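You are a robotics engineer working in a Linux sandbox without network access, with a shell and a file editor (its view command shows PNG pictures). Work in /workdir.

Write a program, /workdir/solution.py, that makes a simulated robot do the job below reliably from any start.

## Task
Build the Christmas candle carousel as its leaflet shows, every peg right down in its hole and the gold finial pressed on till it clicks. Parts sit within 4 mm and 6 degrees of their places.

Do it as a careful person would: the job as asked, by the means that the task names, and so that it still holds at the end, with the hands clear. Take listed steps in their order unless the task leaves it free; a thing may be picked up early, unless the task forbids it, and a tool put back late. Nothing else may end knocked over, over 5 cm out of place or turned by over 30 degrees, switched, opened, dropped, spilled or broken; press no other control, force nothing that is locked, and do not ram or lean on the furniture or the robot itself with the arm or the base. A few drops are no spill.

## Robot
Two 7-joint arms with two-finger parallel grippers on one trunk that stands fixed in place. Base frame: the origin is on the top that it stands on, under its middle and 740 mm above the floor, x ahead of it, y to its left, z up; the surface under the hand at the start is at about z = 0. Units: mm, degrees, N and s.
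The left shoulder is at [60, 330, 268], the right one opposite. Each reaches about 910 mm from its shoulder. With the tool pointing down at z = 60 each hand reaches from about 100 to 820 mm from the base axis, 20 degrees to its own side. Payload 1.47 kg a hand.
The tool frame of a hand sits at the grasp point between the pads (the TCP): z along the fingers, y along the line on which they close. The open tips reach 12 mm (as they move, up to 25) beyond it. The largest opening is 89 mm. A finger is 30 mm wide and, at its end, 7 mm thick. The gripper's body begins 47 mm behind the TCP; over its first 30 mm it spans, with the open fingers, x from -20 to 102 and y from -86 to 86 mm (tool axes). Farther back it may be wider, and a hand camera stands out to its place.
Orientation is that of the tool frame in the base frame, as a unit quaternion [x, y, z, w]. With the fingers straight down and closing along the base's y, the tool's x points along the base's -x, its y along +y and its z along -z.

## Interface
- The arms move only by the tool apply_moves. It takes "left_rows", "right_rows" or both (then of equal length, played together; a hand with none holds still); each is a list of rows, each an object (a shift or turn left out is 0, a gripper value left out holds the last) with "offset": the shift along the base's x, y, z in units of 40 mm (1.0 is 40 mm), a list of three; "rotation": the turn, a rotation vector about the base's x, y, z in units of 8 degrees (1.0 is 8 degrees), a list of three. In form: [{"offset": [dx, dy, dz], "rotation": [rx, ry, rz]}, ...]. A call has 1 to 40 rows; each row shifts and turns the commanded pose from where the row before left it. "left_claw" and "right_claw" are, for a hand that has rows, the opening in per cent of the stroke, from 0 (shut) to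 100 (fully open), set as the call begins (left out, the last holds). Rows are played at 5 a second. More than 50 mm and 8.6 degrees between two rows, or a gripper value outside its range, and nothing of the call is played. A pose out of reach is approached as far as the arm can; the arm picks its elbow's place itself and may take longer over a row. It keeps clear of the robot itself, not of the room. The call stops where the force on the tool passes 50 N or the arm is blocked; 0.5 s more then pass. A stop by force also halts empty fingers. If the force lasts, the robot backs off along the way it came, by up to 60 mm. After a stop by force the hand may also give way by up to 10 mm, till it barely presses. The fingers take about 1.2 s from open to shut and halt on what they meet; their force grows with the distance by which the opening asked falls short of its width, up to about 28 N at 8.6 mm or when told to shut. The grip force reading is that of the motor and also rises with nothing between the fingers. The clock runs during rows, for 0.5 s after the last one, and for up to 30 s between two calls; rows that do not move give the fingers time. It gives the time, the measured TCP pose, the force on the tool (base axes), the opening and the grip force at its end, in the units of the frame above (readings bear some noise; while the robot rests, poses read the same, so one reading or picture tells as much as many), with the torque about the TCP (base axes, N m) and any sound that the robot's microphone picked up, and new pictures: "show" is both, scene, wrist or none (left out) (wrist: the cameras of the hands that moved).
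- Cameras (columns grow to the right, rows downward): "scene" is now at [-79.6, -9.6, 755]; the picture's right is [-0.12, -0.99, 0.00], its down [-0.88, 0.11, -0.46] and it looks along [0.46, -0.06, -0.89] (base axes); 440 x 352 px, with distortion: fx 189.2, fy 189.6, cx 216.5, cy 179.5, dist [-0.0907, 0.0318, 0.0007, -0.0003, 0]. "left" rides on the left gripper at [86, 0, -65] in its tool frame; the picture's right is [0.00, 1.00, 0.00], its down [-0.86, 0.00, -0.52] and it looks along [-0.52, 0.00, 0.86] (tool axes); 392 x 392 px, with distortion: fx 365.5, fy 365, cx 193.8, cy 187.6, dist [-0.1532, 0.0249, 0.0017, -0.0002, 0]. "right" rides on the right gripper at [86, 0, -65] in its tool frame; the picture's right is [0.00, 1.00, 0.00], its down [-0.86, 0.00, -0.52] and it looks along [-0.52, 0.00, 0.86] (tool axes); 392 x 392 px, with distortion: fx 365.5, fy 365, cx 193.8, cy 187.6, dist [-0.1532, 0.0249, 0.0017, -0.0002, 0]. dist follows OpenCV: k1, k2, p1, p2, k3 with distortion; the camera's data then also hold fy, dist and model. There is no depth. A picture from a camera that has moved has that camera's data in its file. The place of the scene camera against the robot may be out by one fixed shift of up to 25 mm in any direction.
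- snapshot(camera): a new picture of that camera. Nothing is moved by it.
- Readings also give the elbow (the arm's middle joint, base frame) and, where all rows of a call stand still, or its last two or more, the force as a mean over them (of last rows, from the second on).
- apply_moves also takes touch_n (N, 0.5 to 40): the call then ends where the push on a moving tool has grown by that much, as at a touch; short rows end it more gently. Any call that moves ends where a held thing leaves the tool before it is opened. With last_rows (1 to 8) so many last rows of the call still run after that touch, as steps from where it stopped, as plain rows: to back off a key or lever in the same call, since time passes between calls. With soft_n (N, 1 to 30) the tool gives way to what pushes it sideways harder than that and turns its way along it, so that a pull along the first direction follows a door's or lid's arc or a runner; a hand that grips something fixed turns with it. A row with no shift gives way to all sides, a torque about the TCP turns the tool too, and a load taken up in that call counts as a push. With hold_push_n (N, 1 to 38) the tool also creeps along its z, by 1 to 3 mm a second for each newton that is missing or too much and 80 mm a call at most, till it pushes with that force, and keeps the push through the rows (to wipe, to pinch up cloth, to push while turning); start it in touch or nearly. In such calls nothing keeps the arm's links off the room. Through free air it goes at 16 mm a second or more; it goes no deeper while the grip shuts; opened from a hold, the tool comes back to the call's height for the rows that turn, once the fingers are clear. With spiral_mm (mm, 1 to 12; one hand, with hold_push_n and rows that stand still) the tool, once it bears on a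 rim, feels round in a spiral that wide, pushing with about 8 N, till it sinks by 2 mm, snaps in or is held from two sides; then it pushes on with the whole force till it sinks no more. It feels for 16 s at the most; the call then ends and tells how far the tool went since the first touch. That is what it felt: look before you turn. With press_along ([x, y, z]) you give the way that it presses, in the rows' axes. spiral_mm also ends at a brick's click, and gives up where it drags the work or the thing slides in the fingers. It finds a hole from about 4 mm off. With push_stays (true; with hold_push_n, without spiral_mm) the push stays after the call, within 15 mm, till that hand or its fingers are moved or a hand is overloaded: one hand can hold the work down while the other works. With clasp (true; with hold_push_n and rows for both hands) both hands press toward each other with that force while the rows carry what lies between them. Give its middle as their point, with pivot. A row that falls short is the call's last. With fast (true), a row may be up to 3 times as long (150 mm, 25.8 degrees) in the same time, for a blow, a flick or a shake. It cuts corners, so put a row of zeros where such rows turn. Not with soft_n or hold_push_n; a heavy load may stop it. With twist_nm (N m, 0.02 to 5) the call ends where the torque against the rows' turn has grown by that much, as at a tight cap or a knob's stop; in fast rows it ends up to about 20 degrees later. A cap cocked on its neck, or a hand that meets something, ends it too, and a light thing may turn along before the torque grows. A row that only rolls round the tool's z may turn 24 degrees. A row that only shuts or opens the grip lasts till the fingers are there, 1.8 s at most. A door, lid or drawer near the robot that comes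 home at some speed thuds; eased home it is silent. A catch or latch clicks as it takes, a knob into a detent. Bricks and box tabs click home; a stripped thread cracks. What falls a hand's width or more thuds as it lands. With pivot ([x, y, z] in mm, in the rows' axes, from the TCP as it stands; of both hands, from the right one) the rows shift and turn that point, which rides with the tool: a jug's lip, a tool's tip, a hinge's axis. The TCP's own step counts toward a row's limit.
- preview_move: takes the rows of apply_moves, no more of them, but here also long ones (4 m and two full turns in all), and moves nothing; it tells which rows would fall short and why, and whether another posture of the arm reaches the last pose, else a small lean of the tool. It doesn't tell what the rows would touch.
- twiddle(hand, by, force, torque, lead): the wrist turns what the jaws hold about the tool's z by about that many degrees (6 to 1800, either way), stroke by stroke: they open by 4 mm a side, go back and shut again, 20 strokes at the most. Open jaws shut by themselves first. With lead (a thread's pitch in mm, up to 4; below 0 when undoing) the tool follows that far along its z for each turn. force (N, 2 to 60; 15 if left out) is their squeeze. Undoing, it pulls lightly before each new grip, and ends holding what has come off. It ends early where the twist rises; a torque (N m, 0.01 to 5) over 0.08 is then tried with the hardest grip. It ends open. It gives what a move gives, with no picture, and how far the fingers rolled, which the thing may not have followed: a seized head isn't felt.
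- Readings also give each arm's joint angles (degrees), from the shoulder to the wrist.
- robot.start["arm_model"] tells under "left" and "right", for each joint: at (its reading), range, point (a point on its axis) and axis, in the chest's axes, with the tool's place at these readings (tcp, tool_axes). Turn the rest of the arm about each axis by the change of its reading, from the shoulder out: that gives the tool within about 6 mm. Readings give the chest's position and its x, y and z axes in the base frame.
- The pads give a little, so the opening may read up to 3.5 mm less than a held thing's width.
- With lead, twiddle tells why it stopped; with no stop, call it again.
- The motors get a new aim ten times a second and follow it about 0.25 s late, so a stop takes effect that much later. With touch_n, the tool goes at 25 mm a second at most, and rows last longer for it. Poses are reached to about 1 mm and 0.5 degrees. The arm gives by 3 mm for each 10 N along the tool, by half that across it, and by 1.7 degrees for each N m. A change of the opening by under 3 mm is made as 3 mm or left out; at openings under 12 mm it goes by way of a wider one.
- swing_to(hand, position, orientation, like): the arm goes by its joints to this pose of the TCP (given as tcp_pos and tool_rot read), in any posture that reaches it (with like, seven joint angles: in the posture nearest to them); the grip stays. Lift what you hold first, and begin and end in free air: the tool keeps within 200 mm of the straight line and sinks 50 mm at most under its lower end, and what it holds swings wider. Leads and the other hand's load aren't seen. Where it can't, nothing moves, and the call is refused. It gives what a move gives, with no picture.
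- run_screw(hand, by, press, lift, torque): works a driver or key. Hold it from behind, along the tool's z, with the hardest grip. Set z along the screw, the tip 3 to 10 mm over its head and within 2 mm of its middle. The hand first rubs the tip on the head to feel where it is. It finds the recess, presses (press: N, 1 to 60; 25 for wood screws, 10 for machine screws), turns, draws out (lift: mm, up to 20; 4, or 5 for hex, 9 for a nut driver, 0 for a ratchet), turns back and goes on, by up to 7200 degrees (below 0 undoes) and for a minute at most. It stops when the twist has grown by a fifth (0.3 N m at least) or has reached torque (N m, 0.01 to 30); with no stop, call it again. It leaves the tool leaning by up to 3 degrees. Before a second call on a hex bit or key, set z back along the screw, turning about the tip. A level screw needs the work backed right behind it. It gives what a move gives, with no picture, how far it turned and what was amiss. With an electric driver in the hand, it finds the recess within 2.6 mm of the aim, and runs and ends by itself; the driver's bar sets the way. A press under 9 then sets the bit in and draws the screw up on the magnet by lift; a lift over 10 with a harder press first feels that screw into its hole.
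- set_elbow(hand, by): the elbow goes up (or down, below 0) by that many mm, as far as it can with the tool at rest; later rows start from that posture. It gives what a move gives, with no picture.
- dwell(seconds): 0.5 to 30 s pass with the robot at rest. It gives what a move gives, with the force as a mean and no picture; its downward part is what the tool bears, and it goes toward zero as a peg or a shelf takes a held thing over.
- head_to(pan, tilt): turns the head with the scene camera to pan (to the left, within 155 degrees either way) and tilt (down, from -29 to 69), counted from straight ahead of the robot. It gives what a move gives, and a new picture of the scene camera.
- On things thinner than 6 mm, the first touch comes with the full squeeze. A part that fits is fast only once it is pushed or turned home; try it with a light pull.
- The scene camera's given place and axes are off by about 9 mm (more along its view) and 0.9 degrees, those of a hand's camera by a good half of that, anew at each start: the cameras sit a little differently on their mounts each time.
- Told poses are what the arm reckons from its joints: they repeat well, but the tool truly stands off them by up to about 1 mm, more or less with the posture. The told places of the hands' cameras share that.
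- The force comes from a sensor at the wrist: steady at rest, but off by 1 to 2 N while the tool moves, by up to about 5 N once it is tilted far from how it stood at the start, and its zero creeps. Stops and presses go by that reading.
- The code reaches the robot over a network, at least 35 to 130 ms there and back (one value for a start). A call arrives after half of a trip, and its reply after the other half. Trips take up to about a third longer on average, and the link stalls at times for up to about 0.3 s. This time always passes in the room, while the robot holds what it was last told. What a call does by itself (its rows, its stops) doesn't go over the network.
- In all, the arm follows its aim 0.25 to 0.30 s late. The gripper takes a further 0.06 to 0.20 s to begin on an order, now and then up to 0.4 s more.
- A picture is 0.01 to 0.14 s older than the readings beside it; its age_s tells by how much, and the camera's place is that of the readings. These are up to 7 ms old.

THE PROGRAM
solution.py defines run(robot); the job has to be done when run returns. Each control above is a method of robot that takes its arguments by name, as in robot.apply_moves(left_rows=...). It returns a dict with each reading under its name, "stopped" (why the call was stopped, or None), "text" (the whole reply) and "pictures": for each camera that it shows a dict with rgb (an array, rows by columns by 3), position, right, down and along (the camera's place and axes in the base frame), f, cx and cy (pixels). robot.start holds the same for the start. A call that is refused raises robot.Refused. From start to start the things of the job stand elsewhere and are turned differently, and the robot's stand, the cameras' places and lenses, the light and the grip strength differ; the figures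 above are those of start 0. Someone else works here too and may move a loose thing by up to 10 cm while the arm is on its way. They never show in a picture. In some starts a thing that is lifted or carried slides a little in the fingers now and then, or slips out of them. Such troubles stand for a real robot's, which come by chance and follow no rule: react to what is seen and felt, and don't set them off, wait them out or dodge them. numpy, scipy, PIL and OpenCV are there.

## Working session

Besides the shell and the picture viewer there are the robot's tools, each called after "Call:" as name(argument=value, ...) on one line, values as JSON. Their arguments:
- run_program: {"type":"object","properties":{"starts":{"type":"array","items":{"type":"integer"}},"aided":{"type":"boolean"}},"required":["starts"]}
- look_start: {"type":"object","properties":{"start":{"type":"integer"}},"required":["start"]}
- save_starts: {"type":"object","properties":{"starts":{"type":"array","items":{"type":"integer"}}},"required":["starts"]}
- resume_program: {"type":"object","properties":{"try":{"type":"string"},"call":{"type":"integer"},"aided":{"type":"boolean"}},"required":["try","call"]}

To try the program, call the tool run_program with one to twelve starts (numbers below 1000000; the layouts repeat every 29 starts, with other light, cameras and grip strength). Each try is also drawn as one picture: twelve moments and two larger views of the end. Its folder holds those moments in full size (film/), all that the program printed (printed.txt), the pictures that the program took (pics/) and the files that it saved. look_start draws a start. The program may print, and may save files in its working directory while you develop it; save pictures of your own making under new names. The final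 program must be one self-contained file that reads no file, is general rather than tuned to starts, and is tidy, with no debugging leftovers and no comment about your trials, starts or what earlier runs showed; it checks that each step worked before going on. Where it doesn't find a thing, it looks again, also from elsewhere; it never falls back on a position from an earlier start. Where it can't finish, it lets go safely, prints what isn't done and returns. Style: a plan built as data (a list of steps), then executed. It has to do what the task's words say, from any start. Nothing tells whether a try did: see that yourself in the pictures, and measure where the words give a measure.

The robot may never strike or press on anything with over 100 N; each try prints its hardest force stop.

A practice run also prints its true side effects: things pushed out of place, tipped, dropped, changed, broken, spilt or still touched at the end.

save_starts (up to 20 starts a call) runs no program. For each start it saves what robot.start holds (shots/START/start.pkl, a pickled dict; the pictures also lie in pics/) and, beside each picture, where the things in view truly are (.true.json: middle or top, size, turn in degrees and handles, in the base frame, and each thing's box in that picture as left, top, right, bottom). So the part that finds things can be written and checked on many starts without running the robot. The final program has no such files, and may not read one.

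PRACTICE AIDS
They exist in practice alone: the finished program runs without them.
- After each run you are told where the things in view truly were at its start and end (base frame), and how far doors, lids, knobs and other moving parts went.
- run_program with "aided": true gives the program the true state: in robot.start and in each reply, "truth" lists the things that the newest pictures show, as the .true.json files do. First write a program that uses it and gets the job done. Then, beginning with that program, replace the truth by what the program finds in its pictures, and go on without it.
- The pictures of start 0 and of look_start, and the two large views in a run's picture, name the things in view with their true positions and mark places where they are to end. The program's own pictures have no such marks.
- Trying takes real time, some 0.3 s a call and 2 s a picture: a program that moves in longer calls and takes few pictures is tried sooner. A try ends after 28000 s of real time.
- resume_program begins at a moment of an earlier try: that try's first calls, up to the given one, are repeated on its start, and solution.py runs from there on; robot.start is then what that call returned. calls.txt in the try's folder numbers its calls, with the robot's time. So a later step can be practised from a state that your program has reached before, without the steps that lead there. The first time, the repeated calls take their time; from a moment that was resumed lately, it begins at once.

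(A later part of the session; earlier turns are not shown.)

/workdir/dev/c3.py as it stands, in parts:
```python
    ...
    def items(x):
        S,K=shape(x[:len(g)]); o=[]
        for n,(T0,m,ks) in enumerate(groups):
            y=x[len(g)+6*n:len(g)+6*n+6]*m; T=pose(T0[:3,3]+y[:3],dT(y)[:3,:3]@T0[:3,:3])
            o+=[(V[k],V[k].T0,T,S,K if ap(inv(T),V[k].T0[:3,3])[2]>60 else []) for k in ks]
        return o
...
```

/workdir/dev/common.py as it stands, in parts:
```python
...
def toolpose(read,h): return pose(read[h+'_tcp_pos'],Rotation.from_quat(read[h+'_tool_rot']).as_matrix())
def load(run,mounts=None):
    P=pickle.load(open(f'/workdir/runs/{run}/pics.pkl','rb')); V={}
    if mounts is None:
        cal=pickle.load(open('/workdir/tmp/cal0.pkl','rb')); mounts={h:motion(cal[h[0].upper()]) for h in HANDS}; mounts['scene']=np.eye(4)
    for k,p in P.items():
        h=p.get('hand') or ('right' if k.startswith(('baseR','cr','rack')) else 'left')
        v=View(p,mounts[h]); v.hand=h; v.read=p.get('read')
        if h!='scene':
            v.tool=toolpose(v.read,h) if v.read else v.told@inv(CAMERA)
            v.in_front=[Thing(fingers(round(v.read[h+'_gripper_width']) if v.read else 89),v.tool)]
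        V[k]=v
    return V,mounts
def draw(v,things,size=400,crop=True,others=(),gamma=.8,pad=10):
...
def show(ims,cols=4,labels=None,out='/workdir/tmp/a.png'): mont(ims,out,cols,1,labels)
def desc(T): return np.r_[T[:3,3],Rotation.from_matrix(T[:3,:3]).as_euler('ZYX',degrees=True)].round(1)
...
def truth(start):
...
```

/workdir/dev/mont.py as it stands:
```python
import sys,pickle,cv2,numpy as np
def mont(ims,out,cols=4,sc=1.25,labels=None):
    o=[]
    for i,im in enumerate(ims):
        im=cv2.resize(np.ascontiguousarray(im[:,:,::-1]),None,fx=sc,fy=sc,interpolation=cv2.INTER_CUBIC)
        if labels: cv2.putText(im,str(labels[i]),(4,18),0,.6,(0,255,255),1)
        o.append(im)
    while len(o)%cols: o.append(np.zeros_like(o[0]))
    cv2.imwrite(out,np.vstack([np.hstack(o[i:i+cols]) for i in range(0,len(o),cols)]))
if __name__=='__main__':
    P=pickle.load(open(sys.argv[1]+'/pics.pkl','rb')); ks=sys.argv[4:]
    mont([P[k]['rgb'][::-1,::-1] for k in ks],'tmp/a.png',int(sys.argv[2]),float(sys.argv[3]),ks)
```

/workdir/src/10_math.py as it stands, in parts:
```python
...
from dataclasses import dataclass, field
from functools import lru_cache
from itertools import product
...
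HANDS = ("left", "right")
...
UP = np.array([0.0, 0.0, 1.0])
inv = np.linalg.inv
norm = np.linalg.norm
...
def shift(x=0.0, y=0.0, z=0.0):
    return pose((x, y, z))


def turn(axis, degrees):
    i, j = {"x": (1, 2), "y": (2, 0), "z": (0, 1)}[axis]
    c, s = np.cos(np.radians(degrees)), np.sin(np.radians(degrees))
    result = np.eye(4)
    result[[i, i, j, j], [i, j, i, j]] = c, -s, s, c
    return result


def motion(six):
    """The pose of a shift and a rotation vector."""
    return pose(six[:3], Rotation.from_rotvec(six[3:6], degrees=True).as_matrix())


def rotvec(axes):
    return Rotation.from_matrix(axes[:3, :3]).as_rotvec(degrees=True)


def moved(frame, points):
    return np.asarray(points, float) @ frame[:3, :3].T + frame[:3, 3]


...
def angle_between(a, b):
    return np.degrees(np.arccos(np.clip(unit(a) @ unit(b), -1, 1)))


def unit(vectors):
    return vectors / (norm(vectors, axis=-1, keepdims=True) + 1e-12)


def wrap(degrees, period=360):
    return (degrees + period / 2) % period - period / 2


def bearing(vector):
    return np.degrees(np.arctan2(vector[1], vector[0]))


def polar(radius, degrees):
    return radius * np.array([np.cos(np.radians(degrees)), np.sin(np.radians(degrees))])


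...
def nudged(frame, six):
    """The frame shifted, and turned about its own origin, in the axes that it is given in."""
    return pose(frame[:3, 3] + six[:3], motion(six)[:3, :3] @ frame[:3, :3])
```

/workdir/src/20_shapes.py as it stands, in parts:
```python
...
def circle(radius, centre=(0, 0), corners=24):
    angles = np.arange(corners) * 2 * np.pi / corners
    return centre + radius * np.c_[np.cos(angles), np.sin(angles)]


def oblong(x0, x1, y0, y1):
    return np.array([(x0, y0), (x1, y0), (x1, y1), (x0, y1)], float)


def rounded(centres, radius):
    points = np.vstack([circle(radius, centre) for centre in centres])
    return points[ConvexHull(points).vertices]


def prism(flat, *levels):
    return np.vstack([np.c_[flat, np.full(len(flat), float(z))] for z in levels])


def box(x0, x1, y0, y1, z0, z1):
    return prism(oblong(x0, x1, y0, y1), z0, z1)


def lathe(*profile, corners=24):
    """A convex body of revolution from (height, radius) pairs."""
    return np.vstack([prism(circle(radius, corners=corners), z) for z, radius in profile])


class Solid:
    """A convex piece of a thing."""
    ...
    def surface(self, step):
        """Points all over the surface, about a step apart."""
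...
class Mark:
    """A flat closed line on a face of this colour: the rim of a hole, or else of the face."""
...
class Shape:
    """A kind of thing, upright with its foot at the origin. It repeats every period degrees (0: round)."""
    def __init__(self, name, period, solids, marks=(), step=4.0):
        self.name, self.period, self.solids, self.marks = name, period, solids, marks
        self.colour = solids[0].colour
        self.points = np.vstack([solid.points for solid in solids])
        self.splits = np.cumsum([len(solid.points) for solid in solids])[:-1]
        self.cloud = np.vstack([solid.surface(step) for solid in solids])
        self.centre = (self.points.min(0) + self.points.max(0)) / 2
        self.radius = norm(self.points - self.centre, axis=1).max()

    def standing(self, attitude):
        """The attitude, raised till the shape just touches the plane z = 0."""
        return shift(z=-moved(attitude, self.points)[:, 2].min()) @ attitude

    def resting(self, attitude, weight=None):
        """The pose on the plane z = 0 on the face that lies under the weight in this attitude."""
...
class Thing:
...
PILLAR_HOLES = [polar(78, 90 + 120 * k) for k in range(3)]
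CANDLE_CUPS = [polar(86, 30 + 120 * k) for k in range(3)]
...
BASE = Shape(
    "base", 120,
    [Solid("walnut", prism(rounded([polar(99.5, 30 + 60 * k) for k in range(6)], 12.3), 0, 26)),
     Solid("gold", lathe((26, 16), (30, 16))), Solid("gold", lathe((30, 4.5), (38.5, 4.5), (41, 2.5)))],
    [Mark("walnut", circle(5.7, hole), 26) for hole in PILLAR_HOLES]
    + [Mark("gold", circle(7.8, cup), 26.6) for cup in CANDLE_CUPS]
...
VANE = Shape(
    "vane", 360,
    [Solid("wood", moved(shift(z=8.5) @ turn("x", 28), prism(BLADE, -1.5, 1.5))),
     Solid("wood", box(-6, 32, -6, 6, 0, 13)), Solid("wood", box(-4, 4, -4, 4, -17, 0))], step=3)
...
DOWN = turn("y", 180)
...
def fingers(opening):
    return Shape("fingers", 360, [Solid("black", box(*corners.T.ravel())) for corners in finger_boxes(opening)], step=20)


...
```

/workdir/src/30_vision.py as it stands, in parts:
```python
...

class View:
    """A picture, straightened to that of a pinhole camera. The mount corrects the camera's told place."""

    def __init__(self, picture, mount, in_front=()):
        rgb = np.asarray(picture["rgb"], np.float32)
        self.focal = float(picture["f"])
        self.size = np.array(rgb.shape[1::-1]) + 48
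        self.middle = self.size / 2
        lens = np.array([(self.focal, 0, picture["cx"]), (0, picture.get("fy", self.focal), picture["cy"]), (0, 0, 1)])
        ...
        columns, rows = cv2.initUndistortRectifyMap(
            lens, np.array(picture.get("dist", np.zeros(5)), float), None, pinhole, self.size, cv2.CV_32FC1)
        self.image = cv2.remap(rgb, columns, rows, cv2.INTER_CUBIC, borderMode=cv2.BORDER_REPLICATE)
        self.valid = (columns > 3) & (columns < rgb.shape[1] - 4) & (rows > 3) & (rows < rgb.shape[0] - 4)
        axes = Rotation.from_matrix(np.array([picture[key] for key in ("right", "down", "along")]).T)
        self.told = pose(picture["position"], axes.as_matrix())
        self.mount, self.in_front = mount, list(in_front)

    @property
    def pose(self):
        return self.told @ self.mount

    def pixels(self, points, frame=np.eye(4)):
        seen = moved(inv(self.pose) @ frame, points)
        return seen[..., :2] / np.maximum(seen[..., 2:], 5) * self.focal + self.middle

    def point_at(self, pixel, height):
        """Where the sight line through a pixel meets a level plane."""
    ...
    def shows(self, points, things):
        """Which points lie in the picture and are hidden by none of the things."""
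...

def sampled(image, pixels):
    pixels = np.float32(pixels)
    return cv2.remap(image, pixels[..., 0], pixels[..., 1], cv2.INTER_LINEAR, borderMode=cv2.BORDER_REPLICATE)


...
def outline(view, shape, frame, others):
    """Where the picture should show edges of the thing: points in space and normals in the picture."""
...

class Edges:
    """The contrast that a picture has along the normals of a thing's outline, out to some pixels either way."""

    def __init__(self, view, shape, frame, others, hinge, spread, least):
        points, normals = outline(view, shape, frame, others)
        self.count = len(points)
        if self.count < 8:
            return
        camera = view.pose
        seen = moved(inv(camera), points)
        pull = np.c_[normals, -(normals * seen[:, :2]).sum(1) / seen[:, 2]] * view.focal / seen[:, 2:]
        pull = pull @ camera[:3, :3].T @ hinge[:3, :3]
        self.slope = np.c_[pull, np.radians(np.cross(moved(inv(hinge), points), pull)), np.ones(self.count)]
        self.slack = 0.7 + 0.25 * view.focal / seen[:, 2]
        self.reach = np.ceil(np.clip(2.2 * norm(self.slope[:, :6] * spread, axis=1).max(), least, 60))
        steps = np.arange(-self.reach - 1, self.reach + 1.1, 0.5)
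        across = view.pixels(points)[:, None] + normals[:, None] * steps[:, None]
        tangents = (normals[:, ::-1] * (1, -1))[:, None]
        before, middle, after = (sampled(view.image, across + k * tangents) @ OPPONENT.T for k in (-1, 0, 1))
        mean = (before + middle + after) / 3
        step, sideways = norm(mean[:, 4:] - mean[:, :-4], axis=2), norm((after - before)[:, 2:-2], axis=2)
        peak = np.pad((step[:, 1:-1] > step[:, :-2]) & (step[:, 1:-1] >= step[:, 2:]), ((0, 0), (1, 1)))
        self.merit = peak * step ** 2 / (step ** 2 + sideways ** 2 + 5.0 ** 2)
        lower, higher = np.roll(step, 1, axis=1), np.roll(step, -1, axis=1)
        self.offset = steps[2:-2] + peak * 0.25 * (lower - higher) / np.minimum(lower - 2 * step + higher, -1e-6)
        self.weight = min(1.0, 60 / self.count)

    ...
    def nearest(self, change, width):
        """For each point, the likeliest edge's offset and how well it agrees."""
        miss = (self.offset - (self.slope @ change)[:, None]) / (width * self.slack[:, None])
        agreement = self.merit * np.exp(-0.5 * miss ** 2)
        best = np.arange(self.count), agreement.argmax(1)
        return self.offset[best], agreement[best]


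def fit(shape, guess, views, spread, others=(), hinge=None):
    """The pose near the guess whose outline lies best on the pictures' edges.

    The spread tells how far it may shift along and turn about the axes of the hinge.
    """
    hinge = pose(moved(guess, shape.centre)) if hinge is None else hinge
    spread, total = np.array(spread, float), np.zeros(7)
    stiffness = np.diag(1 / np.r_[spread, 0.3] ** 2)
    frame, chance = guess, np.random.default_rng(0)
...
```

View /workdir/tmp/a.png

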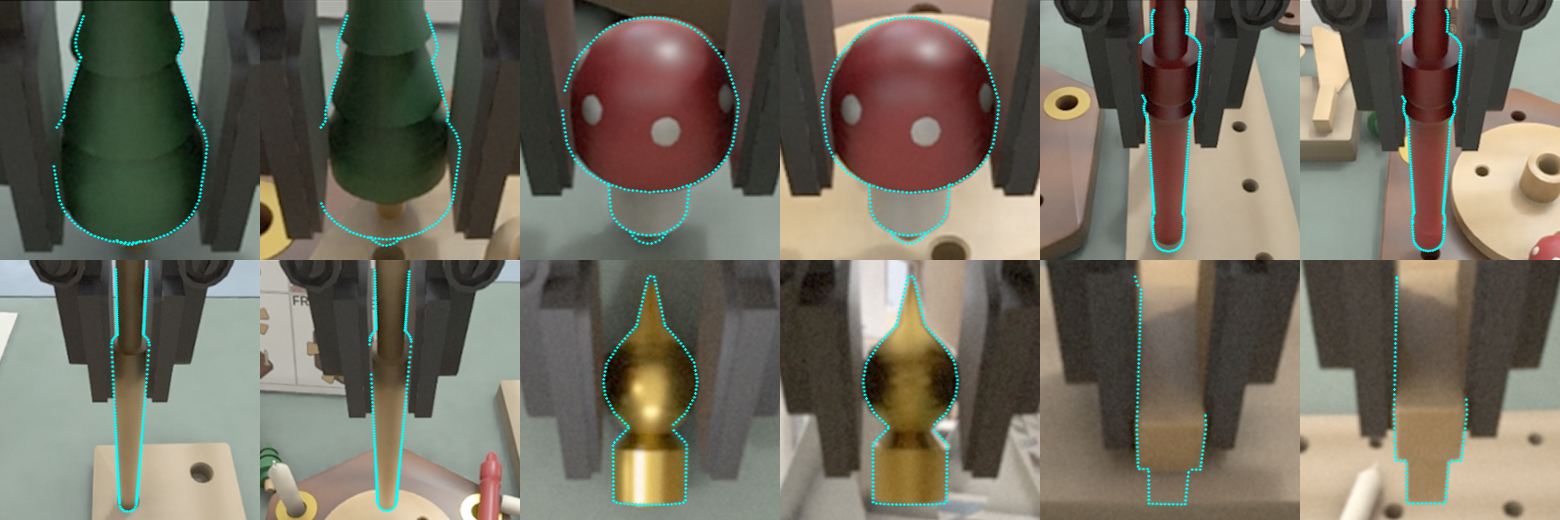

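```bash
cd /workdir
python3 - <<'EOF'
p='/workdir/src/30_vision.py'; s=open(p).read()
a=s.index('class View:'); b=s.index('    @property\n    def pose')
s=s[:a]+'''class Camera:
    """A pinhole camera at a told pose. The mount corrects that pose; the things in front ride with the hand."""

    def __init__(self, told, mount=np.eye(4), in_front=(), focal=365.0, size=(392, 392)):
        self.told, self.mount, self.in_front = told, mount, list(in_front)
        self.focal, self.size, self.middle = focal, np.array(size), np.array(size) / 2
        self.valid = np.pad(np.ones(self.size[::-1] - 2, bool), 1)

'''+s[b:]
s=s.replace('''def sampled(image''','''class View(Camera):
    """A picture, straightened to that of a pinhole camera."""

    def __init__(self, picture, mount, in_front=()):
        rgb = np.asarray(picture["rgb"], np.float32)
        axes = Rotation.from_matrix(np.array([picture[key] for key in ("right", "down", "along")]).T).as_matrix()
        super().__init__(pose(picture["position"], axes), mount, in_front, picture["f"], np.add(rgb.shape[1::-1], 48))
        lens = np.array([(self.focal, 0, picture["cx"]), (0, picture.get("fy", self.focal), picture["cy"]), (0, 0, 1)])
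        pinhole = np.array([(self.focal, 0, self.middle[0]), (0, self.focal, self.middle[1]), (0, 0, 1)])
        columns, rows = cv2.initUndistortRectifyMap(
            lens, np.array(picture.get("dist", np.zeros(5)), float), None, pinhole, self.size, cv2.CV_32FC1)
        self.image = cv2.remap(rgb, columns, rows, cv2.INTER_CUBIC, borderMode=cv2.BORDER_REPLICATE)
        self.valid = (columns > 3) & (columns < rgb.shape[1] - 4) & (rows > 3) & (rows < rgb.shape[0] - 4)


def sampled(image''')
a=s.index('class Edges:'); b=s.index('        self.reach =')
s=s[:a]+'''class Trace:
    """A thing's outline in a camera, and by how many pixels it moves as the thing moves about the hinge."""

    def __init__(self, camera, thing, others, hinge):
        points, self.normals = outline(camera, thing.shape, thing.pose, others)
        seen = moved(inv(camera.pose), points)
        pull = np.c_[self.normals, -(self.normals * seen[:, :2]).sum(1) / seen[:, 2]] * camera.focal / seen[:, 2:]
        pull = pull @ camera.pose[:3, :3].T @ hinge[:3, :3]
        self.pixels, self.count = camera.pixels(points), len(points)
        self.slope = np.c_[pull, np.radians(np.cross(moved(inv(hinge), points), pull)), np.ones(self.count)]
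        self.slack = 0.7 + 0.25 * camera.focal / seen[:, 2]
        self.weight = 60 / max(self.count, 60)


class Edges(Trace):
    """The edges that a picture has across the outline, as far out as the thing's spread may carry it."""

    def __init__(self, view, thing, others, hinge, spread, least):
        super().__init__(view, thing, others, hinge)
        if self.count < 8:
            return
'''+s[b:]
s=s.replace("view.pixels(points)[:, None] + normals[:, None] * steps","self.pixels[:, None] + self.normals[:, None] * steps").replace("tangents = (normals[:, ::-1]","tangents = (self.normals[:, ::-1]")
a=s.index('def fit(')
s=s[:a]+'''def correction(things, views, spread, others, hinge):
    """The common motion that lays the outlines of the things best on the pictures' edges.

    The spread tells how far they may shift along and turn about the axes of the hinge.
    """
    others = [other for other in others if other not in things]
    spread, total, result = np.array(spread, float), np.zeros(7), np.eye(4)
    stiffness = np.diag(1 / np.r_[spread, 0.3] ** 2)
    for share, width in ((1.0, 2.0), (0.0, 1.5), (0.0, 1.0)):
        pivot = hinge @ shift(*total[:3])
        group = [Thing(thing.shape, result @ thing.pose) for thing in things]
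        seen = [Edges(view, one, others + [rest for rest in group if rest is not one], pivot, share * spread, 4 * width)
                for view in views for one in group]
        seen = [edges for edges in seen if edges.count >= 8]
        if not seen:
            break
        change = np.r_[likeliest(seen, spread) if share else np.zeros(6), total[6]]
        total[6] = 0
        for _ in range(4):
            left, right = stiffness.copy(), -stiffness @ total
            for edges in seen:
                offset, agreement = edges.nearest(change, width)
                weighted = edges.slope.T * agreement * edges.weight / edges.slack ** 2
                left, right = left + weighted @ edges.slope, right + weighted @ offset
            change = np.linalg.solve(left, right)
        total += change
        result = pivot @ motion(change) @ inv(pivot) @ result
    return result


def likeliest(seen, spread):
    """The change within the spread that gathers the most votes, by sampling ever nearer to the best ones."""
    best, chance = np.zeros((1, 6)), np.random.default_rng(0)
    for scatter in (1.0, 0.4, 0.2):
        tries = np.vstack([best, chance.choice(best, 400) + chance.normal(size=(400, 6)) * spread * scatter])
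        votes = sum(edges.votes(tries, max(1.0, edges.reach * scatter / 10)) for edges in seen)
        best = tries[np.argsort(0.3 * ((tries / spread) ** 2).sum(1) - votes)[:8]]
    return best[0]


def fitted(thing, views, spread, others=(), hinge=None):
    return correction([thing], views, spread, others, pose(thing.centre) if hinge is None else hinge) @ thing.pose


def edge_support(view, thing, others):
    """The share of the outline that lies on edges, and how many of its points are in sight."""
    edges = Edges(view, thing, [other for other in others if other is not thing], thing.pose, np.zeros(6), 4)
    return (edges.nearest(np.zeros(7), 1.0)[1].mean(), edges.count) if edges.count >= 8 else (0.0, 0)


def nearest_twin(shape, frame, reference):
    """Of the poses in which the shape looks the same, the one that is turned most like the reference."""
    relative = inv(frame) @ reference
    spin = bearing((relative[0, 0] + relative[1, 1], relative[1, 0] - relative[0, 1]))
    return frame @ turn("z", spin - wrap(spin, shape.period) if shape.period else spin)


def mount_from(views, sightings):
    """The camera mount by which the sightings of the base, one in each view, agree; and what they still miss by."""
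    marks = prism(np.vstack([PILLAR_HOLES, CANDLE_CUPS, [(0, 0)]]), 26)
    sightings = [nearest_twin(BASE, sighting, sightings[0]) for sighting in sightings]
    seen = [(view, view.pixels(marks, at), view.shows(moved(at, marks), [])) for view, at in zip(views, sightings)]
    level = shift(*sightings[0][:2, 3]) @ turn("z", bearing(sightings[0][:, 0]))
    doubt = np.array([8, 8, 8, 1, 1, 1, 30, 30, 0.1, 0.1, 0.1, 10]) / 0.4

    def misses(unknown):
        mount, base = motion(unknown[:6]), nudged(level, unknown[6:])
        off = [(view.pixels(marks, view.pose @ inv(view.told @ mount) @ base) - pixels)[shown].ravel()
               for view, pixels, shown in seen]
        return np.concatenate(off + [unknown / doubt])

    solved = least_squares(misses, np.zeros(12), loss="soft_l1")
    return motion(solved.x[:6]), np.median(np.abs(solved.fun))
'''
open(p,'w').write(s)
EOF
cat >> dev/common.py <<'EOF'
def fit(S,P,vs,spread,others=(),hinge=None): return fitted(Thing(S,P),vs,spread,others,hinge)
def sup(v,S,F,o=()): return edge_support(v,Thing(S,F),o)[0]
EOF
cat > dev/v4.py <<'EOF'
from common import *
out={}
for st in (0,6,9,15):
    V,M=load(f'008_start{st}',{k:np.eye(4) for k in('left','right','scene')}); T=truth(st); B=[t for t in T if t.shape is BASE][0]; B.pose[2,3]=0
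    for h in HANDS:
        vs=[V[h[0].upper()+k] for k in('c0','c1','c2','c3','s2')]
        for it in range(2):
            P=[fit(BASE,B.pose,[v],(7,7,7,1,1,1)) for v in vs]; P=[fit(BASE,p,[v],(2,2,2,1,1,1)) for p,v in zip(P,vs)]
            m,r=mount_from(vs,P); M[h][:]=m
        print(st,h,m[:3,3],rotvec(m),round(r,2),np.array([sup(v,BASE,p) for v,p in zip(vs,P)]),desc(fit(BASE,B.pose,vs,(2,2,2,1,1,1))),B.pose[:2,3])
    vs=[v for k,v in V.items() if k[0] in 'LR']
    for t in T: t.pose=fitted(t,vs,(3,3,.5,.5,.5,4),T)
    out[st]=(M,[(t.shape.name,t.pose) for t in T])
pickle.dump(out,open('/workdir/tmp/surv.pkl','wb'))
EOF
cd dev && python3 v4.py
```

```text
0 left [ 3.88 -2.49 -2.91] [ 0.06  0.13 -0.24] 0.15 [0.9  0.89 0.91 0.78 0.86] [ 310.1 -122.5   -0.   -90.7    0.    -0.2] [ 311. -123.]
0 right [ 0.92 -2.23  2.55] [-0.23 -0.14 -0.13] 0.14 [0.89 0.91 0.91 0.81 0.92] [ 309.7 -122.1   -0.   -90.5    0.1   -0.2] [ 311. -123.]
6 left [-6.4  -0.85 -9.06] [-0.52  0.18  0.19] 0.13 [0.91 0.9  0.91 0.81 0.9 ] [ 316.9 -138.    -0.   -86.7   -0.     0. ] [ 316. -138.]
6 right [  5.56   0.84 -15.72] [-0.02  0.07  0.13] 0.14 [0.9  0.9  0.89 0.81 0.91] [ 315.9 -137.8   -0.1  -86.7    0.1   -0.1] [ 316. -138.]
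9 left [-3.22 -2.43 -6.88] [ 0.04 -0.36 -0.37] 0.14 [0.9  0.9  0.88 0.81 0.86] [361.4 158.1   0.  -90.9   0.   -0. ] [361. 158.]
9 right [-1.36 -6.13 -4.07] [-0.21 -0.29 -0.04] 0.09 [0.91 0.91 0.9  0.79 0.89] [361.6 158.3  -0.  -90.6   0.   -0.1] [361. 158.]Traceback (most recent call last):
  File "/workdir/dev/v4.py", line 6, in <module>
    vs=[V[h[0].upper()+k] for k in('c0','c1','c2','c3','s2')]
        ~^^^^^^^^^^^^^^^^
KeyError: 'Lc3'
```

```bash
cd /workdir/dev && sed -i "s/for k in('c0','c1','c2','c3','s2')\]/for k in('c0','c1','c2','c3','s2') if h[0].upper()+k in V]/" v4.py && python3 v4.py | tail -2; cat > v5.py <<'EOF'
from common import *
V,M=load('008_start0'); W,_=load('004_start0',M); B=shift(310,-122.3,0)@turn('z',-90.5)
# measure each mark's centre on its own
def centres(v):
    P=fit(BASE,fit(BASE,B,[v],(4,4,4,1,1,1)),[v],(1,1,1,.5,.5,.5)); out=[]
    for i,(c,r,z,hole) in enumerate([(h,5.7,26,True) for h in PILLAR_HOLES]+[(c,7.8,26.6,True) for c in CANDLE_CUPS]):
        S=Shape('m',0,[Solid('x',lathe((-1,.1),(-2,.1)))],[Mark('x',circle(r),0)]); F=P@shift(*c,z)
        if not v.shows(moved(F,prism(circle(r+2),0)),[]).all(): continue
        F=fit(S,F,[v],(1,1,.001,.001,.001,.001)); out.append((i,v.pixels(F[:3,3])))
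    return out
for h in HANDS:
    H=h[0].upper(); vs=[V[H+k] for k in('c0','c1','c2','c3','s2')]+[W[k] for k in W if k.startswith('base'+H)]
    obs=[centres(v) for v in vs]
    print([int(norm(v.pose[:3,3]-B[:3,3])) for v in vs])
    for free in ([],['z'],['z','r'],['z','r','f'],['z','r','f','k']):
        def res(x):
            m=motion(x[:6]); b=nudged(B,x[6:12]); r=[]
            pts=np.array([(*(p*(1+x[12]/78)),26) for p in PILLAR_HOLES]+[(*(p*(1+x[13]/86)),26.6) for p in CANDLE_CUPS])
            for v,o in zip(vs,obs):
                if not o: continue
                c=moved(inv(v.told@m)@b,pts[[i for i,_ in o]]); n=c[:,:2]/c[:,2:]; n=n*(1+x[15]/100*(n**2).sum(1,keepdims=True))
                r.append((n*v.focal*(1+x[14]/100)+v.middle-np.array([p for _,p in o])).ravel())
            w=np.r_[[.01]*8,.01 if 'z' in free else 100,1,1,.01,[.01 if 'r' in free else 100]*2,.01 if 'f' in free else 100,.01 if 'k' in free else 100]
            return np.concatenate(r+[x*w])
        s=least_squares(res,np.zeros(16),loss='soft_l1',f_scale=.5); print(h,free,s.x,round(np.sqrt((s.fun**2).mean()),3))
EOF
python3 v5.py
```

```text
15 left [-3.89 -1.65 -3.31] [-0.1   0.15 -0.13] 0.14 [0.91 0.9  0.9  0.88] [ 350.5 -178.1    0.   -92.3    0.1   -0. ] [ 351. -178.]
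15 right [ -0.79  -2.61 -11.2 ] [-0.17  0.06  0.72] 0.1 [0.92 0.91 0.91 0.8  0.9 ] [ 351.  -178.4   -0.1  -92.3    0.    -0.1] [ 351. -178.]
[335, 335, 335, 438, 534, 347, 319, 317, 315, 292, 301, 332, 340]
left [] [ 3.78 -2.23 -2.33  0.11  0.14 -0.25  0.15 -0.21 -0.    0.01  0.08 -0.25 -0.    0.    0.   -0.  ] 0.209
left ['z'] [ 3.74 -2.44 -2.08  0.1   0.15 -0.25  0.13 -0.2  -0.3   0.02  0.09 -0.25 -0.    0.    0.   -0.  ] 0.203
left ['z', 'r'] [ 3.74 -2.44 -2.11  0.1   0.15 -0.25  0.13 -0.2  -0.3   0.02  0.09 -0.24 -0.03  0.04  0.   -0.  ] 0.201
left ['z', 'r', 'f'] [ 3.86 -2.37 -2.93  0.11  0.13 -0.25  0.13 -0.2  -0.32  0.03  0.1  -0.25 -0.02  0.05  0.28 -0.  ] 0.2
left ['z', 'r', 'f', 'k'] [ 3.84 -2.45 -2.74  0.1   0.13 -0.24  0.13 -0.19 -0.33  0.03  0.1  -0.26 -0.05  0.03  0.31 -0.66] 0.198
[328, 328, 328, 430, 521, 339, 313, 340, 340, 343, 312, 327, 351]
right [] [ 0.36 -1.62  3.16 -0.13 -0.1   0.   -0.38  0.12 -0.    0.17  0.04 -0.12  0.    0.    0.   -0.  ] 0.238
right ['z'] [ 0.43 -1.84  3.65 -0.12 -0.11  0.01 -0.4   0.09 -0.58  0.14  0.05 -0.13  0.    0.    0.   -0.  ] 0.219
right ['z', 'r'] [ 0.49 -1.88  3.22 -0.13 -0.12  0.01 -0.4   0.11 -0.63  0.14  0.06 -0.14  0.13  0.16  0.   -0.  ] 0.214
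right ['z', 'r', 'f'] [ 0.34 -1.75  1.89 -0.1  -0.09  0.01 -0.4   0.11 -0.71  0.13  0.08 -0.13  0.13  0.15  0.46 -0.  ] 0.211
right ['z', 'r', 'f', 'k'] [ 0.38 -1.81  2.3  -0.12 -0.1   0.01 -0.4   0.11 -0.7   0.12  0.08 -0.13  0.1   0.13  0.4  -0.47] 0.21
```

```bash
cd /workdir && python3 - <<'EOF'
import pickle,numpy as np
pickle.dump({'L':np.array([3.74,-2.44,-2.08,0.1,0.15,-0.25]),'R':np.array([0.43,-1.84,3.65,-0.12,-0.11,0.01])},open('tmp/cal0.pkl','wb'))
p='/workdir/src/10_math.py'; s=open(p).read(); s=s.replace("import lru_cache","import cached_property, lru_cache"); open(p,'w').write(s)
p='/workdir/src/20_shapes.py'; s=open(p).read()
s=s.replace("        self.cloud = np.vstack([solid.surface(step) for solid in solids])\n","")
s=s.replace("self.name, self.period, self.solids, self.marks = name, period, solids, marks","self.name, self.period, self.solids, self.marks, self.step = name, period, solids, marks, step")
s=s.replace('''    def standing(self''','''    @cached_property
    def cloud(self):
        return np.vstack([solid.surface(self.step) for solid in self.solids])

    def standing(self''')
open(p,'w').write(s)
EOF
cat > dev/shapefit.py <<'EOF'
from common import *
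def shapefit(build,x0,groups,sig=1.,its=4,out=None):
    """groups: list of [views, pose, spread]"""
    x=np.array(x0,float); n=len(x)
    for it in range(its):
        S=build(x); Sd=[build(x+.15*np.eye(n)[i]) for i in range(n)]; A=np.eye(n)/np.square(sig); b=-A@(x-x0); sc=[]
        for g in groups:
            vs,P,spread=g[:3]; P0=P if it==0 else g[3]
            if it==0: P0=fit(S,P,vs,np.array(spread)*2); g.append(P0)
            P=g[1]=fit(S,P0,vs,spread); H=np.zeros((n+6,n+6)); r=np.zeros(n+6); H[n:,n:]=np.diag(1/np.square(spread))
            for v in vs:
                e=Edges(v,Thing(S,P),[],pose(moved(P,S.centre)),np.zeros(6),7)
                if e.count<8: continue
                off,ag=e.nearest(np.zeros(7),2. if it<2 else 1.); J=np.zeros((e.count,n)); sc.append(ag.mean())
                for i,D in enumerate(Sd):
                    p,nr=outline(v,D,P,[]); q=v.pixels(p); d,k=cKDTree(np.c_[q,4*nr]).query(np.c_[e.pixels,4*e.normals])
                    J[:,i]=np.where(d<2.2,((q[k]-e.pixels)*unit(e.normals+nr[k])).sum(1)/.15,0)
                J=np.c_[J,e.slope[:,:6]]; W=J.T*ag/e.slack**2; H+=W@J; r+=W@off
            K=H[:n,n:]@inv(H[n:,n:]); A=A+H[:n,:n]-K@H[n:,:n]; b=b+r[:n]-K@r[n:]
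        x=x+np.linalg.solve(A,b)
    print(S.name,x.round(1).tolist(),'sd',np.sqrt(np.diag(inv(A))).round(1).tolist(),'sup',round(np.mean(sc),2))
    return build(x)
V8,M=load('008_start0'); V4,_=load('004_start0',M); V5,_=load('005_start0',M); V9,_=load('009_start0',M)
def pre(V,*ps): return [V[k] for k in V if k.startswith(ps)]
def heldg(n,h,G):
    o=[]
    for ks in (('A','H'),('B',)):
        vs=[V5[n+k] for k in ks]; T=toolpose(vs[0].read,h)
        for v in vs:
            if v.hand!=h: v.in_front.append(Thing(fingers(round(v.read[h+'_gripper_width'])),T))
        o.append([vs,T@inv(G),(1.5,1.5,1.5,1,1,1)])
    return o
EOF
cat > dev/v6.py <<'EOF'
from shapefit import *
ims=[]; Z=lambda a:turn('z',a); mat=(1,1,.3,.3,.3,1)
def done(S,gs,picks=(0,)):
    for i in picks: ims.append(draw(gs[i][0][0],[Thing(S,gs[i][1])],390,gamma=.6))
sq=lambda r,h:[Mark("red", moved(Z(60*k)@shift(r), prism(oblong(-h, h, -h, h), 0))[:, :2], 24) for k in range(6)]
g=[[pre(V4,'hub'),shift(254.2,213.5)@Z(168.5),mat]]
done(shapefit(lambda x:Shape('hub',60,[Solid('red',lathe((0,x[0]),(24,x[0]),corners=36))],sq(x[1],x[2])+[Mark('red',circle(x[3]),24),Mark('red',circle(x[4],corners=36),24,hole=False)]),[29,21,4.6,4.8,29],g),g)
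g=[[pre(V4,'tt'),shift(182.3,81.7)@Z(-71.6),mat],[pre(V9,'tt_pre','tt_grip'),shift(182.3,81.7)@Z(-71.6),mat]]
done(shapefit(lambda x:Shape('tt',120,[Solid('w',lathe((0,55),(x[0],55),corners=48)),Solid('w',lathe((12,13),(34,13)))],[Mark('w',circle(x[1],polar(x[2],30+120*k)),x[0]) for k in range(3)]+[Mark('w',circle(x[3]),34),Mark('w',circle(x[4],corners=48),x[0],hole=False),Mark('w',circle(x[5]),34,hole=False)]),[12,4.4,37,8.1,55,13],g),g,(1,))
g=[[pre(V4,'cr'),shift(527.4,-454.8)@Z(149.9),mat],[pre(V9,'crown_pre','crown_grip'),shift(527.4,-454.8)@Z(149.9),mat]]
done(shapefit(lambda x:Shape('crown',120,[Solid('w',prism(rounded(PILLAR_HOLES,x[1]),0,x[0])),Solid('w',lathe((10,15),(26,15)))],[Mark('w',circle(x[2],h),x[0]) for h in PILLAR_HOLES]+[Mark('w',circle(x[3]),26),Mark('w',rounded(PILLAR_HOLES,x[4]),x[0],hole=False),Mark('w',circle(x[5]),26,hole=False)]),[10,15,5.8,8.5,15,15],g),g,(0,1))
g=[[pre(V9,'tt_post'),shift(309,-123.5)@Z(-90.6),mat]][:0]+[[pre(V4,'base'+H)[:5]+pre(V8,H+'c'),shift(310,-122.3)@Z(-90.6),mat] for H in 'LR']
hx=lambda R,r:rounded([polar(R,30+60*k) for k in range(6)],r)
done(shapefit(lambda x:Shape('base',120,[Solid('w',prism(hx(x[0],x[1]),0,24)),Solid("gold", lathe((26, x[2]), (30, x[2]))),BASE.solids[2]],[Mark('w',circle(x[3],h),26) for h in PILLAR_HOLES]+[Mark('g',circle(x[4],h),26.6) for h in CANDLE_CUPS]+[Mark('g',circle(x[5],h,36),26.6,hole=False) for h in CANDLE_CUPS]+[Mark('w',hx(x[0],x[6]),26,hole=False)]),[99.5,12.3,16,5.7,7.8,16.5,12],g),g)
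Gf=shift(z=25.5)@turn('y',-42)@DOWN@shift(10,0,-19)
g=[[pre(V4,'fin')+pre(V9,'fin_pre'),pose((527.68,389.61,7.7))@Z(179.2)@turn('y',84),(1,1,1,2,2,2)],[pre(V9,'fin_grip','fin_pre')[::-1],pose((527.68,389.61,7.7))@Z(179.2)@turn('y',84),(1,1,.3,1,1,1)]]
done(shapefit(lambda x:Shape('fin',0,[Solid('g',lathe((16,x[0]),(19,x[1]),(22.5,x[2]),(26,x[3]),(30,x[4]),(33.5,x[5]),(37.5,x[6]))),Solid('g',lathe((0,x[7]),(x[8],x[7]),(16,x[0]))),Solid('g',lathe((37.5,x[6]),(x[9],.7)))]),[4.5,7.7,9.6,10,9.3,6.8,3,8,12.5,47],g),g,(0,1)); print([desc(x[1]) for x in g],[angle_between(x[1][:3,2],UP) for x in g])
g=heldg('vane','left',shift(17.4,0,26)@DOWN)+[[pre(V9,f'vane{i}_pre',f'vane{i}_grip')+pre(V8,'Lc1','Ls2'),shift(x,y,26),(1,1,.5,1,1,1)] for i,(x,y) in enumerate(((370.6,239.8),(371.3,185.9),(372.2,78.1),(372.7,24.3)))]
R=VANE.resting(turn('x',-30),(42,0,7)); P=shift(314,371)@Z(-107)@shift(x=-47)@R
g+=[[pre(V4,'vl'),P,(2,2,1,3,2,2)],[pre(V4,'vr'),shift(371.3,185.9,26),(1,1,.5,1,1,1)]]
vane=lambda x:Shape('vane',360,[Solid("wood", moved(shift(z=x[0]) @ turn("x", x[1]*3), prism(np.vstack([[(x[2], x[3]), (x[2], -x[3])], rounded([(x[4], -x[5]), (x[4], x[5])], x[6])]), -x[7], x[7]))),Solid("wood", box(x[8], x[9], -6, 6, 0, x[10])), Solid("wood", box(-x[11], x[11], -x[11], x[11], -x[12], 0))])
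g=g[2:]+[[pre(V9,f'vane{i}_hover'),V9[f'vane{i}_hover'].tool@inv(shift(15,0,26.5)@DOWN),(.5,.5,.5,.5,.5,.5)] for i in range(4)]
done(shapefit(vane,[8.5,28/3,32,7,92,15.3,8,1.5,-6,32,13,4,17],g),g,(1,4,5,7))
show(ims,4)
EOF
cd dev && time python3 v6.py
```

```text
hub [28.7, 21.0, 4.5, 4.6, 28.9] sd [0.1, 0.0, 0.0, 0.1, 0.0] sup 0.83
tt [11.5, 4.2, 37.2, 8.1, 55.0, 12.9] sd [0.1, 0.0, 0.0, 0.0, 0.0, 0.0] sup 0.79
crown [9.6, 14.7, 5.8, 8.7, 14.7, 14.7] sd [0.1, 0.1, 0.0, 0.0, 0.0, 0.1] sup 0.77
base [98.6, 11.5, 16.1, 5.7, 7.9, 16.5, 12.4] sd [0.3, 0.3, 0.0, 0.0, 0.0, 0.0, 0.3] sup 0.89
fin [4.1, 8.6, 10.1, 10.4, 9.2, 6.8, 2.1, 8.2, 10.9, 46.6] sd [0.3, 0.2, 0.1, 0.1, 0.1, 1.0, 0.1, 0.1, 0.3, 0.4] sup 0.74
[array([ 527.6,  389.9,    8.1, -167.4,   84. ,   13.5]), array([527.9, 389.8,   7.2, 176.9,  83.9,  -2.2])] [np.float64(84.12229425920201), np.float64(83.8635681040947)]
vane [9.3, 9.3, 31.4, 7.2, 91.8, 15.4, 7.9, 1.0, -6.2, 31.5, 13.2, 4.0, 17.0] sd [0.1, 0.1, 0.4, 0.1, 0.1, 0.1, 0.1, 0.1, 0.1, 0.2, 0.1, 0.0, 0.2] sup 0.73
real	0m10.527s
user	0m14.775s
sys	0m0.856s
```

View /workdir/tmp/a.png

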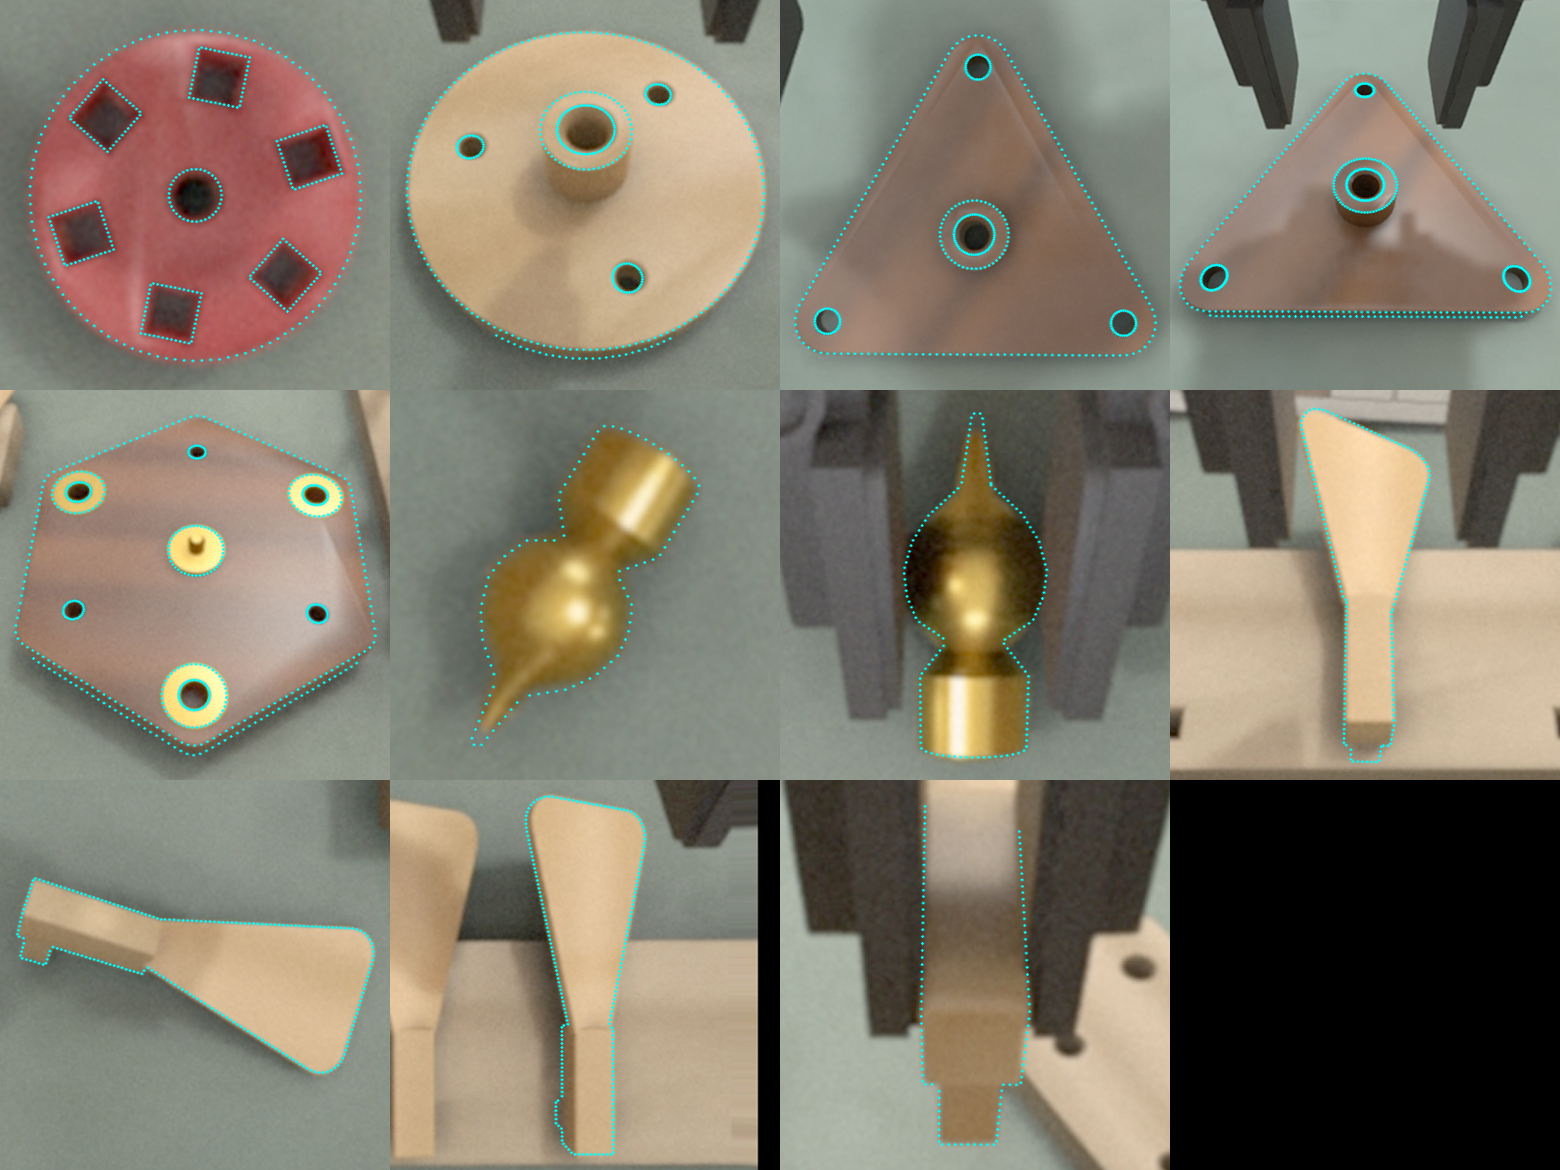

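```bash
cd /workdir/dev && cat > v7.py <<'EOF'
from shapefit import *
ims=[]; Z=lambda a:turn('z',a); mat=(1,1,.3,.3,.3,1); rod=(1,1,.3,1,1,1)
def done(S,gs,picks=(0,)):
    for i in picks: ims.append(draw(gs[i][0][0],[Thing(S,gs[i][1])],310,gamma=.6))
S8=pre(V8,'Rs','Rc'); L8=pre(V8,'Ls','Lc')
print([k for k in V5 if k.startswith('toad')])
g=heldg('tree','right',shift(z=42)@DOWN)+[[pre(V9,'tree0_pre','tree0_grip')[:1]+S8,shift(575.3,-217.7),mat],[pre(V9,'tree1_grip','tree1_pre')+S8,shift(177,-277.6),mat]]
done(shapefit(lambda x:Shape('tree',0,[Solid("green", lathe((x[0], x[1]), (x[2], x[3]), (x[4], x[5]))), Solid("green", lathe((x[4], x[6]), (x[7], x[8]))),Solid("green", lathe((x[7], x[9]), (64, 0.6))), Solid("green", lathe((x[10], x[11]), (x[0], x[11]))),Solid("wood", lathe((0, x[12]), (2, x[13]), (x[10], x[13])))]),[15.5,14,26,14,33.5,9,11,46,6.3,8,10,7.5,2.7,4],g),g,(0,2))
v=V9['toad_in']
g=[[pre(V9,'toad_pre','toad_grip')+S8,shift(146.3,-92.5),mat],[pre(V9,'tree1_pre')+L8,shift(146.3,-92.5),mat],[[v],v.tool@shift(z=18)@turn('y',35)@shift(z=-18)@inv(shift(z=52)@DOWN),(2,.5,2,.5,8,1)]]
done(shapefit(lambda x:Shape('toad',0,[Solid("red", lathe((x[0], x[1]), (37, x[2]), (42, x[3]), (46, x[4]), (48.8, x[5]), (50, 1))),Solid("white", lathe((x[6], x[7]), (20, x[8]), (x[0], x[9]))), Solid("wood", lathe((0, 2.7), (2, 3.8), (x[6], 3.8)))]),[31,15,15,13,9.8,5.3,10,9,8,6],g,sig=2),g,(0,1,2))
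g=heldg('pillar','right',shift(z=128)@DOWN)+[[pre(V9,f'pil{i}_pre',f'pil{i}_grip')+S8,shift(*xy,7),rod] for i,xy in enumerate(((251.3,-269.7),(321,-267.4),(390.9,-265.7)))]
done(shapefit(lambda x:Shape('pillar',0,[Solid("red", lathe((30, x[0]), (111, x[0]))),Solid("red", lathe((x[1], x[2]), (x[3], x[2]), (30, 6.5))), Solid("red", lathe((30, 6.5), (x[4], x[5]), (38, 7.2))),
     Solid("red", lathe((111, 6.5), (x[6], x[2]), (x[7], x[2]))), Solid("red", lathe((103, 7.2), (x[8], x[5]), (111, 6.5))),
     Solid("red", lathe((0, x[9]), (x[10], x[11]), (x[1], x[11]))), Solid("red", lathe((x[7], x[12]), (x[13], x[12]), (143, x[14])))]),[7.2,12,8.5,26.5,33,8.3,114.5,129,108,2.3,4.5,4.5,4.5,138,1.8],g),g,(0,))
g=heldg('candle','right',shift(z=74)@DOWN)+[[pre(V9,f'can{i}_pre',f'can{i}_grip')+S8,shift(*xy,6),rod] for i,xy in enumerate(((382.9,-318.6),(432.8,-317.2)))]
done(shapefit(lambda x:Shape('candle',0,[Solid("white", lathe((0, x[0]), (x[1], x[2]), (x[3], x[2]), (80, x[4])))]),[5,3,7,73,1.2],g),g,(0,))
g=heldg('spindle','right',shift(z=154)@DOWN)+[[pre(V9,'spin_pre','spin_grip')+S8,shift(460.9,-264.1,6),rod]]
done(shapefit(lambda x:Shape('spindle',0,[Solid("wood", lathe((0, x[0]), (x[1], x[2]), (x[3], x[2]))), Solid("wood", lathe((x[3], x[4]), (x[5], x[4]), (178, x[6])))]),[3,4,6,145,4,175.5,2.3],g),g,(2,))
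g=[[pre(V4,'rack')+S8+pre(V9,'spin_pre','can2_pre','can0_pre','can0_grip'),shift(356.5,-292.5)@Z(1.6),mat]]
done(shapefit(lambda x:Shape('stand',360,[Solid("pine", prism(rounded(oblong(-x[0], x[0], -x[1], x[1]), 4), 0, x[2]))],[Mark('pine',rounded(oblong(-x[0], x[0], -x[1], x[1]), 4),x[2],hole=False)]+[Mark("pine", circle(x[3], (u, -x[4])), x[2]) for u in (-125, -75, -25)]),[141,41,20,4.6,26],g,sig=3),g); print(desc(g[0][1]), moved(inv(g[0][1]),[(251.3,-269.7,0),(321,-267.4,0),(390.9,-265.7,0),(460.9,-264.1,0),(382.9,-318.6,0),(482.5,-316,0)]))
g=[[L8+pre(V4,'vr')+pre(V9,'vane3_pre','vane2_pre','vane1_pre'),shift(394,159)@Z(.5),mat]]
done(shapefit(lambda x:Shape('rack',360,[Solid("pine", prism(rounded(oblong(-x[0], x[0], -x[1], x[1]), 4), 0, x[2]))],[Mark('pine',rounded(oblong(-x[0], x[0], -x[1], x[1]), 4),x[2],hole=False)]+[Mark("pine", oblong(-x[3],x[3],-x[3],x[3])+(x[4],54*k-135), x[2]) for k in range(6)]),[32,151,26,4.6,-23],g,sig=3),[[L8[1:],g[0][1]]]); print(desc(g[0][1]))
show(ims,5)
EOF
time python3 v7.py
```

```text
['toadA', 'toadH', 'toadB']
tree [15.6, 13.9, 25.8, 13.7, 33.8, 8.7, 11.9, 46.7, 6.3, 8.9, 9.7, 7.7, 3.2, 3.7] sd [0.2, 0.1, 0.3, 0.1, 0.2, 0.5, 0.1, 0.2, 0.2, 0.1, 0.2, 0.2, 0.2, 0.1] sup 0.81
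toad [29.5, 14.5, 14.7, 12.7, 10.7, 5.6, 9.7, 8.9, 8.0, 6.8] sd [0.2, 0.1, 0.1, 0.1, 0.1, 0.5, 0.2, 0.1, 0.1, 0.3] sup 0.8
pillar [7.7, 12.8, 8.7, 26.6, 32.1, 8.8, 115.4, 128.3, 108.7, 2.1, 4.6, 4.4, 4.9, 137.9, 1.9] sd [0.0, 0.2, 0.0, 0.7, 0.3, 0.0, 0.4, 0.2, 0.3, 0.4, 0.5, 0.1, 0.1, 0.2, 0.2] sup 0.85
candle [5.1, 2.4, 7.0, 72.0, 1.9] sd [0.5, 0.3, 0.0, 0.2, 0.2] sup 0.6
spindle [3.1, 4.4, 5.8, 144.3, 3.9, 174.9, 2.2] sd [0.5, 0.6, 0.0, 0.3, 0.0, 0.5, 0.3] sup 0.73
stand [140.6, 40.8, 20.6, 3.5, 25.0] sd [0.1, 0.1, 0.2, 0.2, 0.2] sup 0.47
[ 351.1 -288.4   -0.4    1.4    0.1    0. ] [[-99.34  21.11   0.26]
 [-29.61  21.72   0.33]
 [ 40.31  21.72   0.4 ]
 [110.33  21.63   0.47]
 [ 31.03 -30.97   0.44]
 [130.67 -30.78   0.54]]
rack [32.0, 150.8, 24.9, 4.6, -22.9] sd [0.0, 0.0, 0.1, 0.0, 0.1] sup 0.58
[395.4 158.5   0.4   0.4   0.1   0.1]
real	0m14.908s
user	0m17.791s
sys	0m0.523s
```

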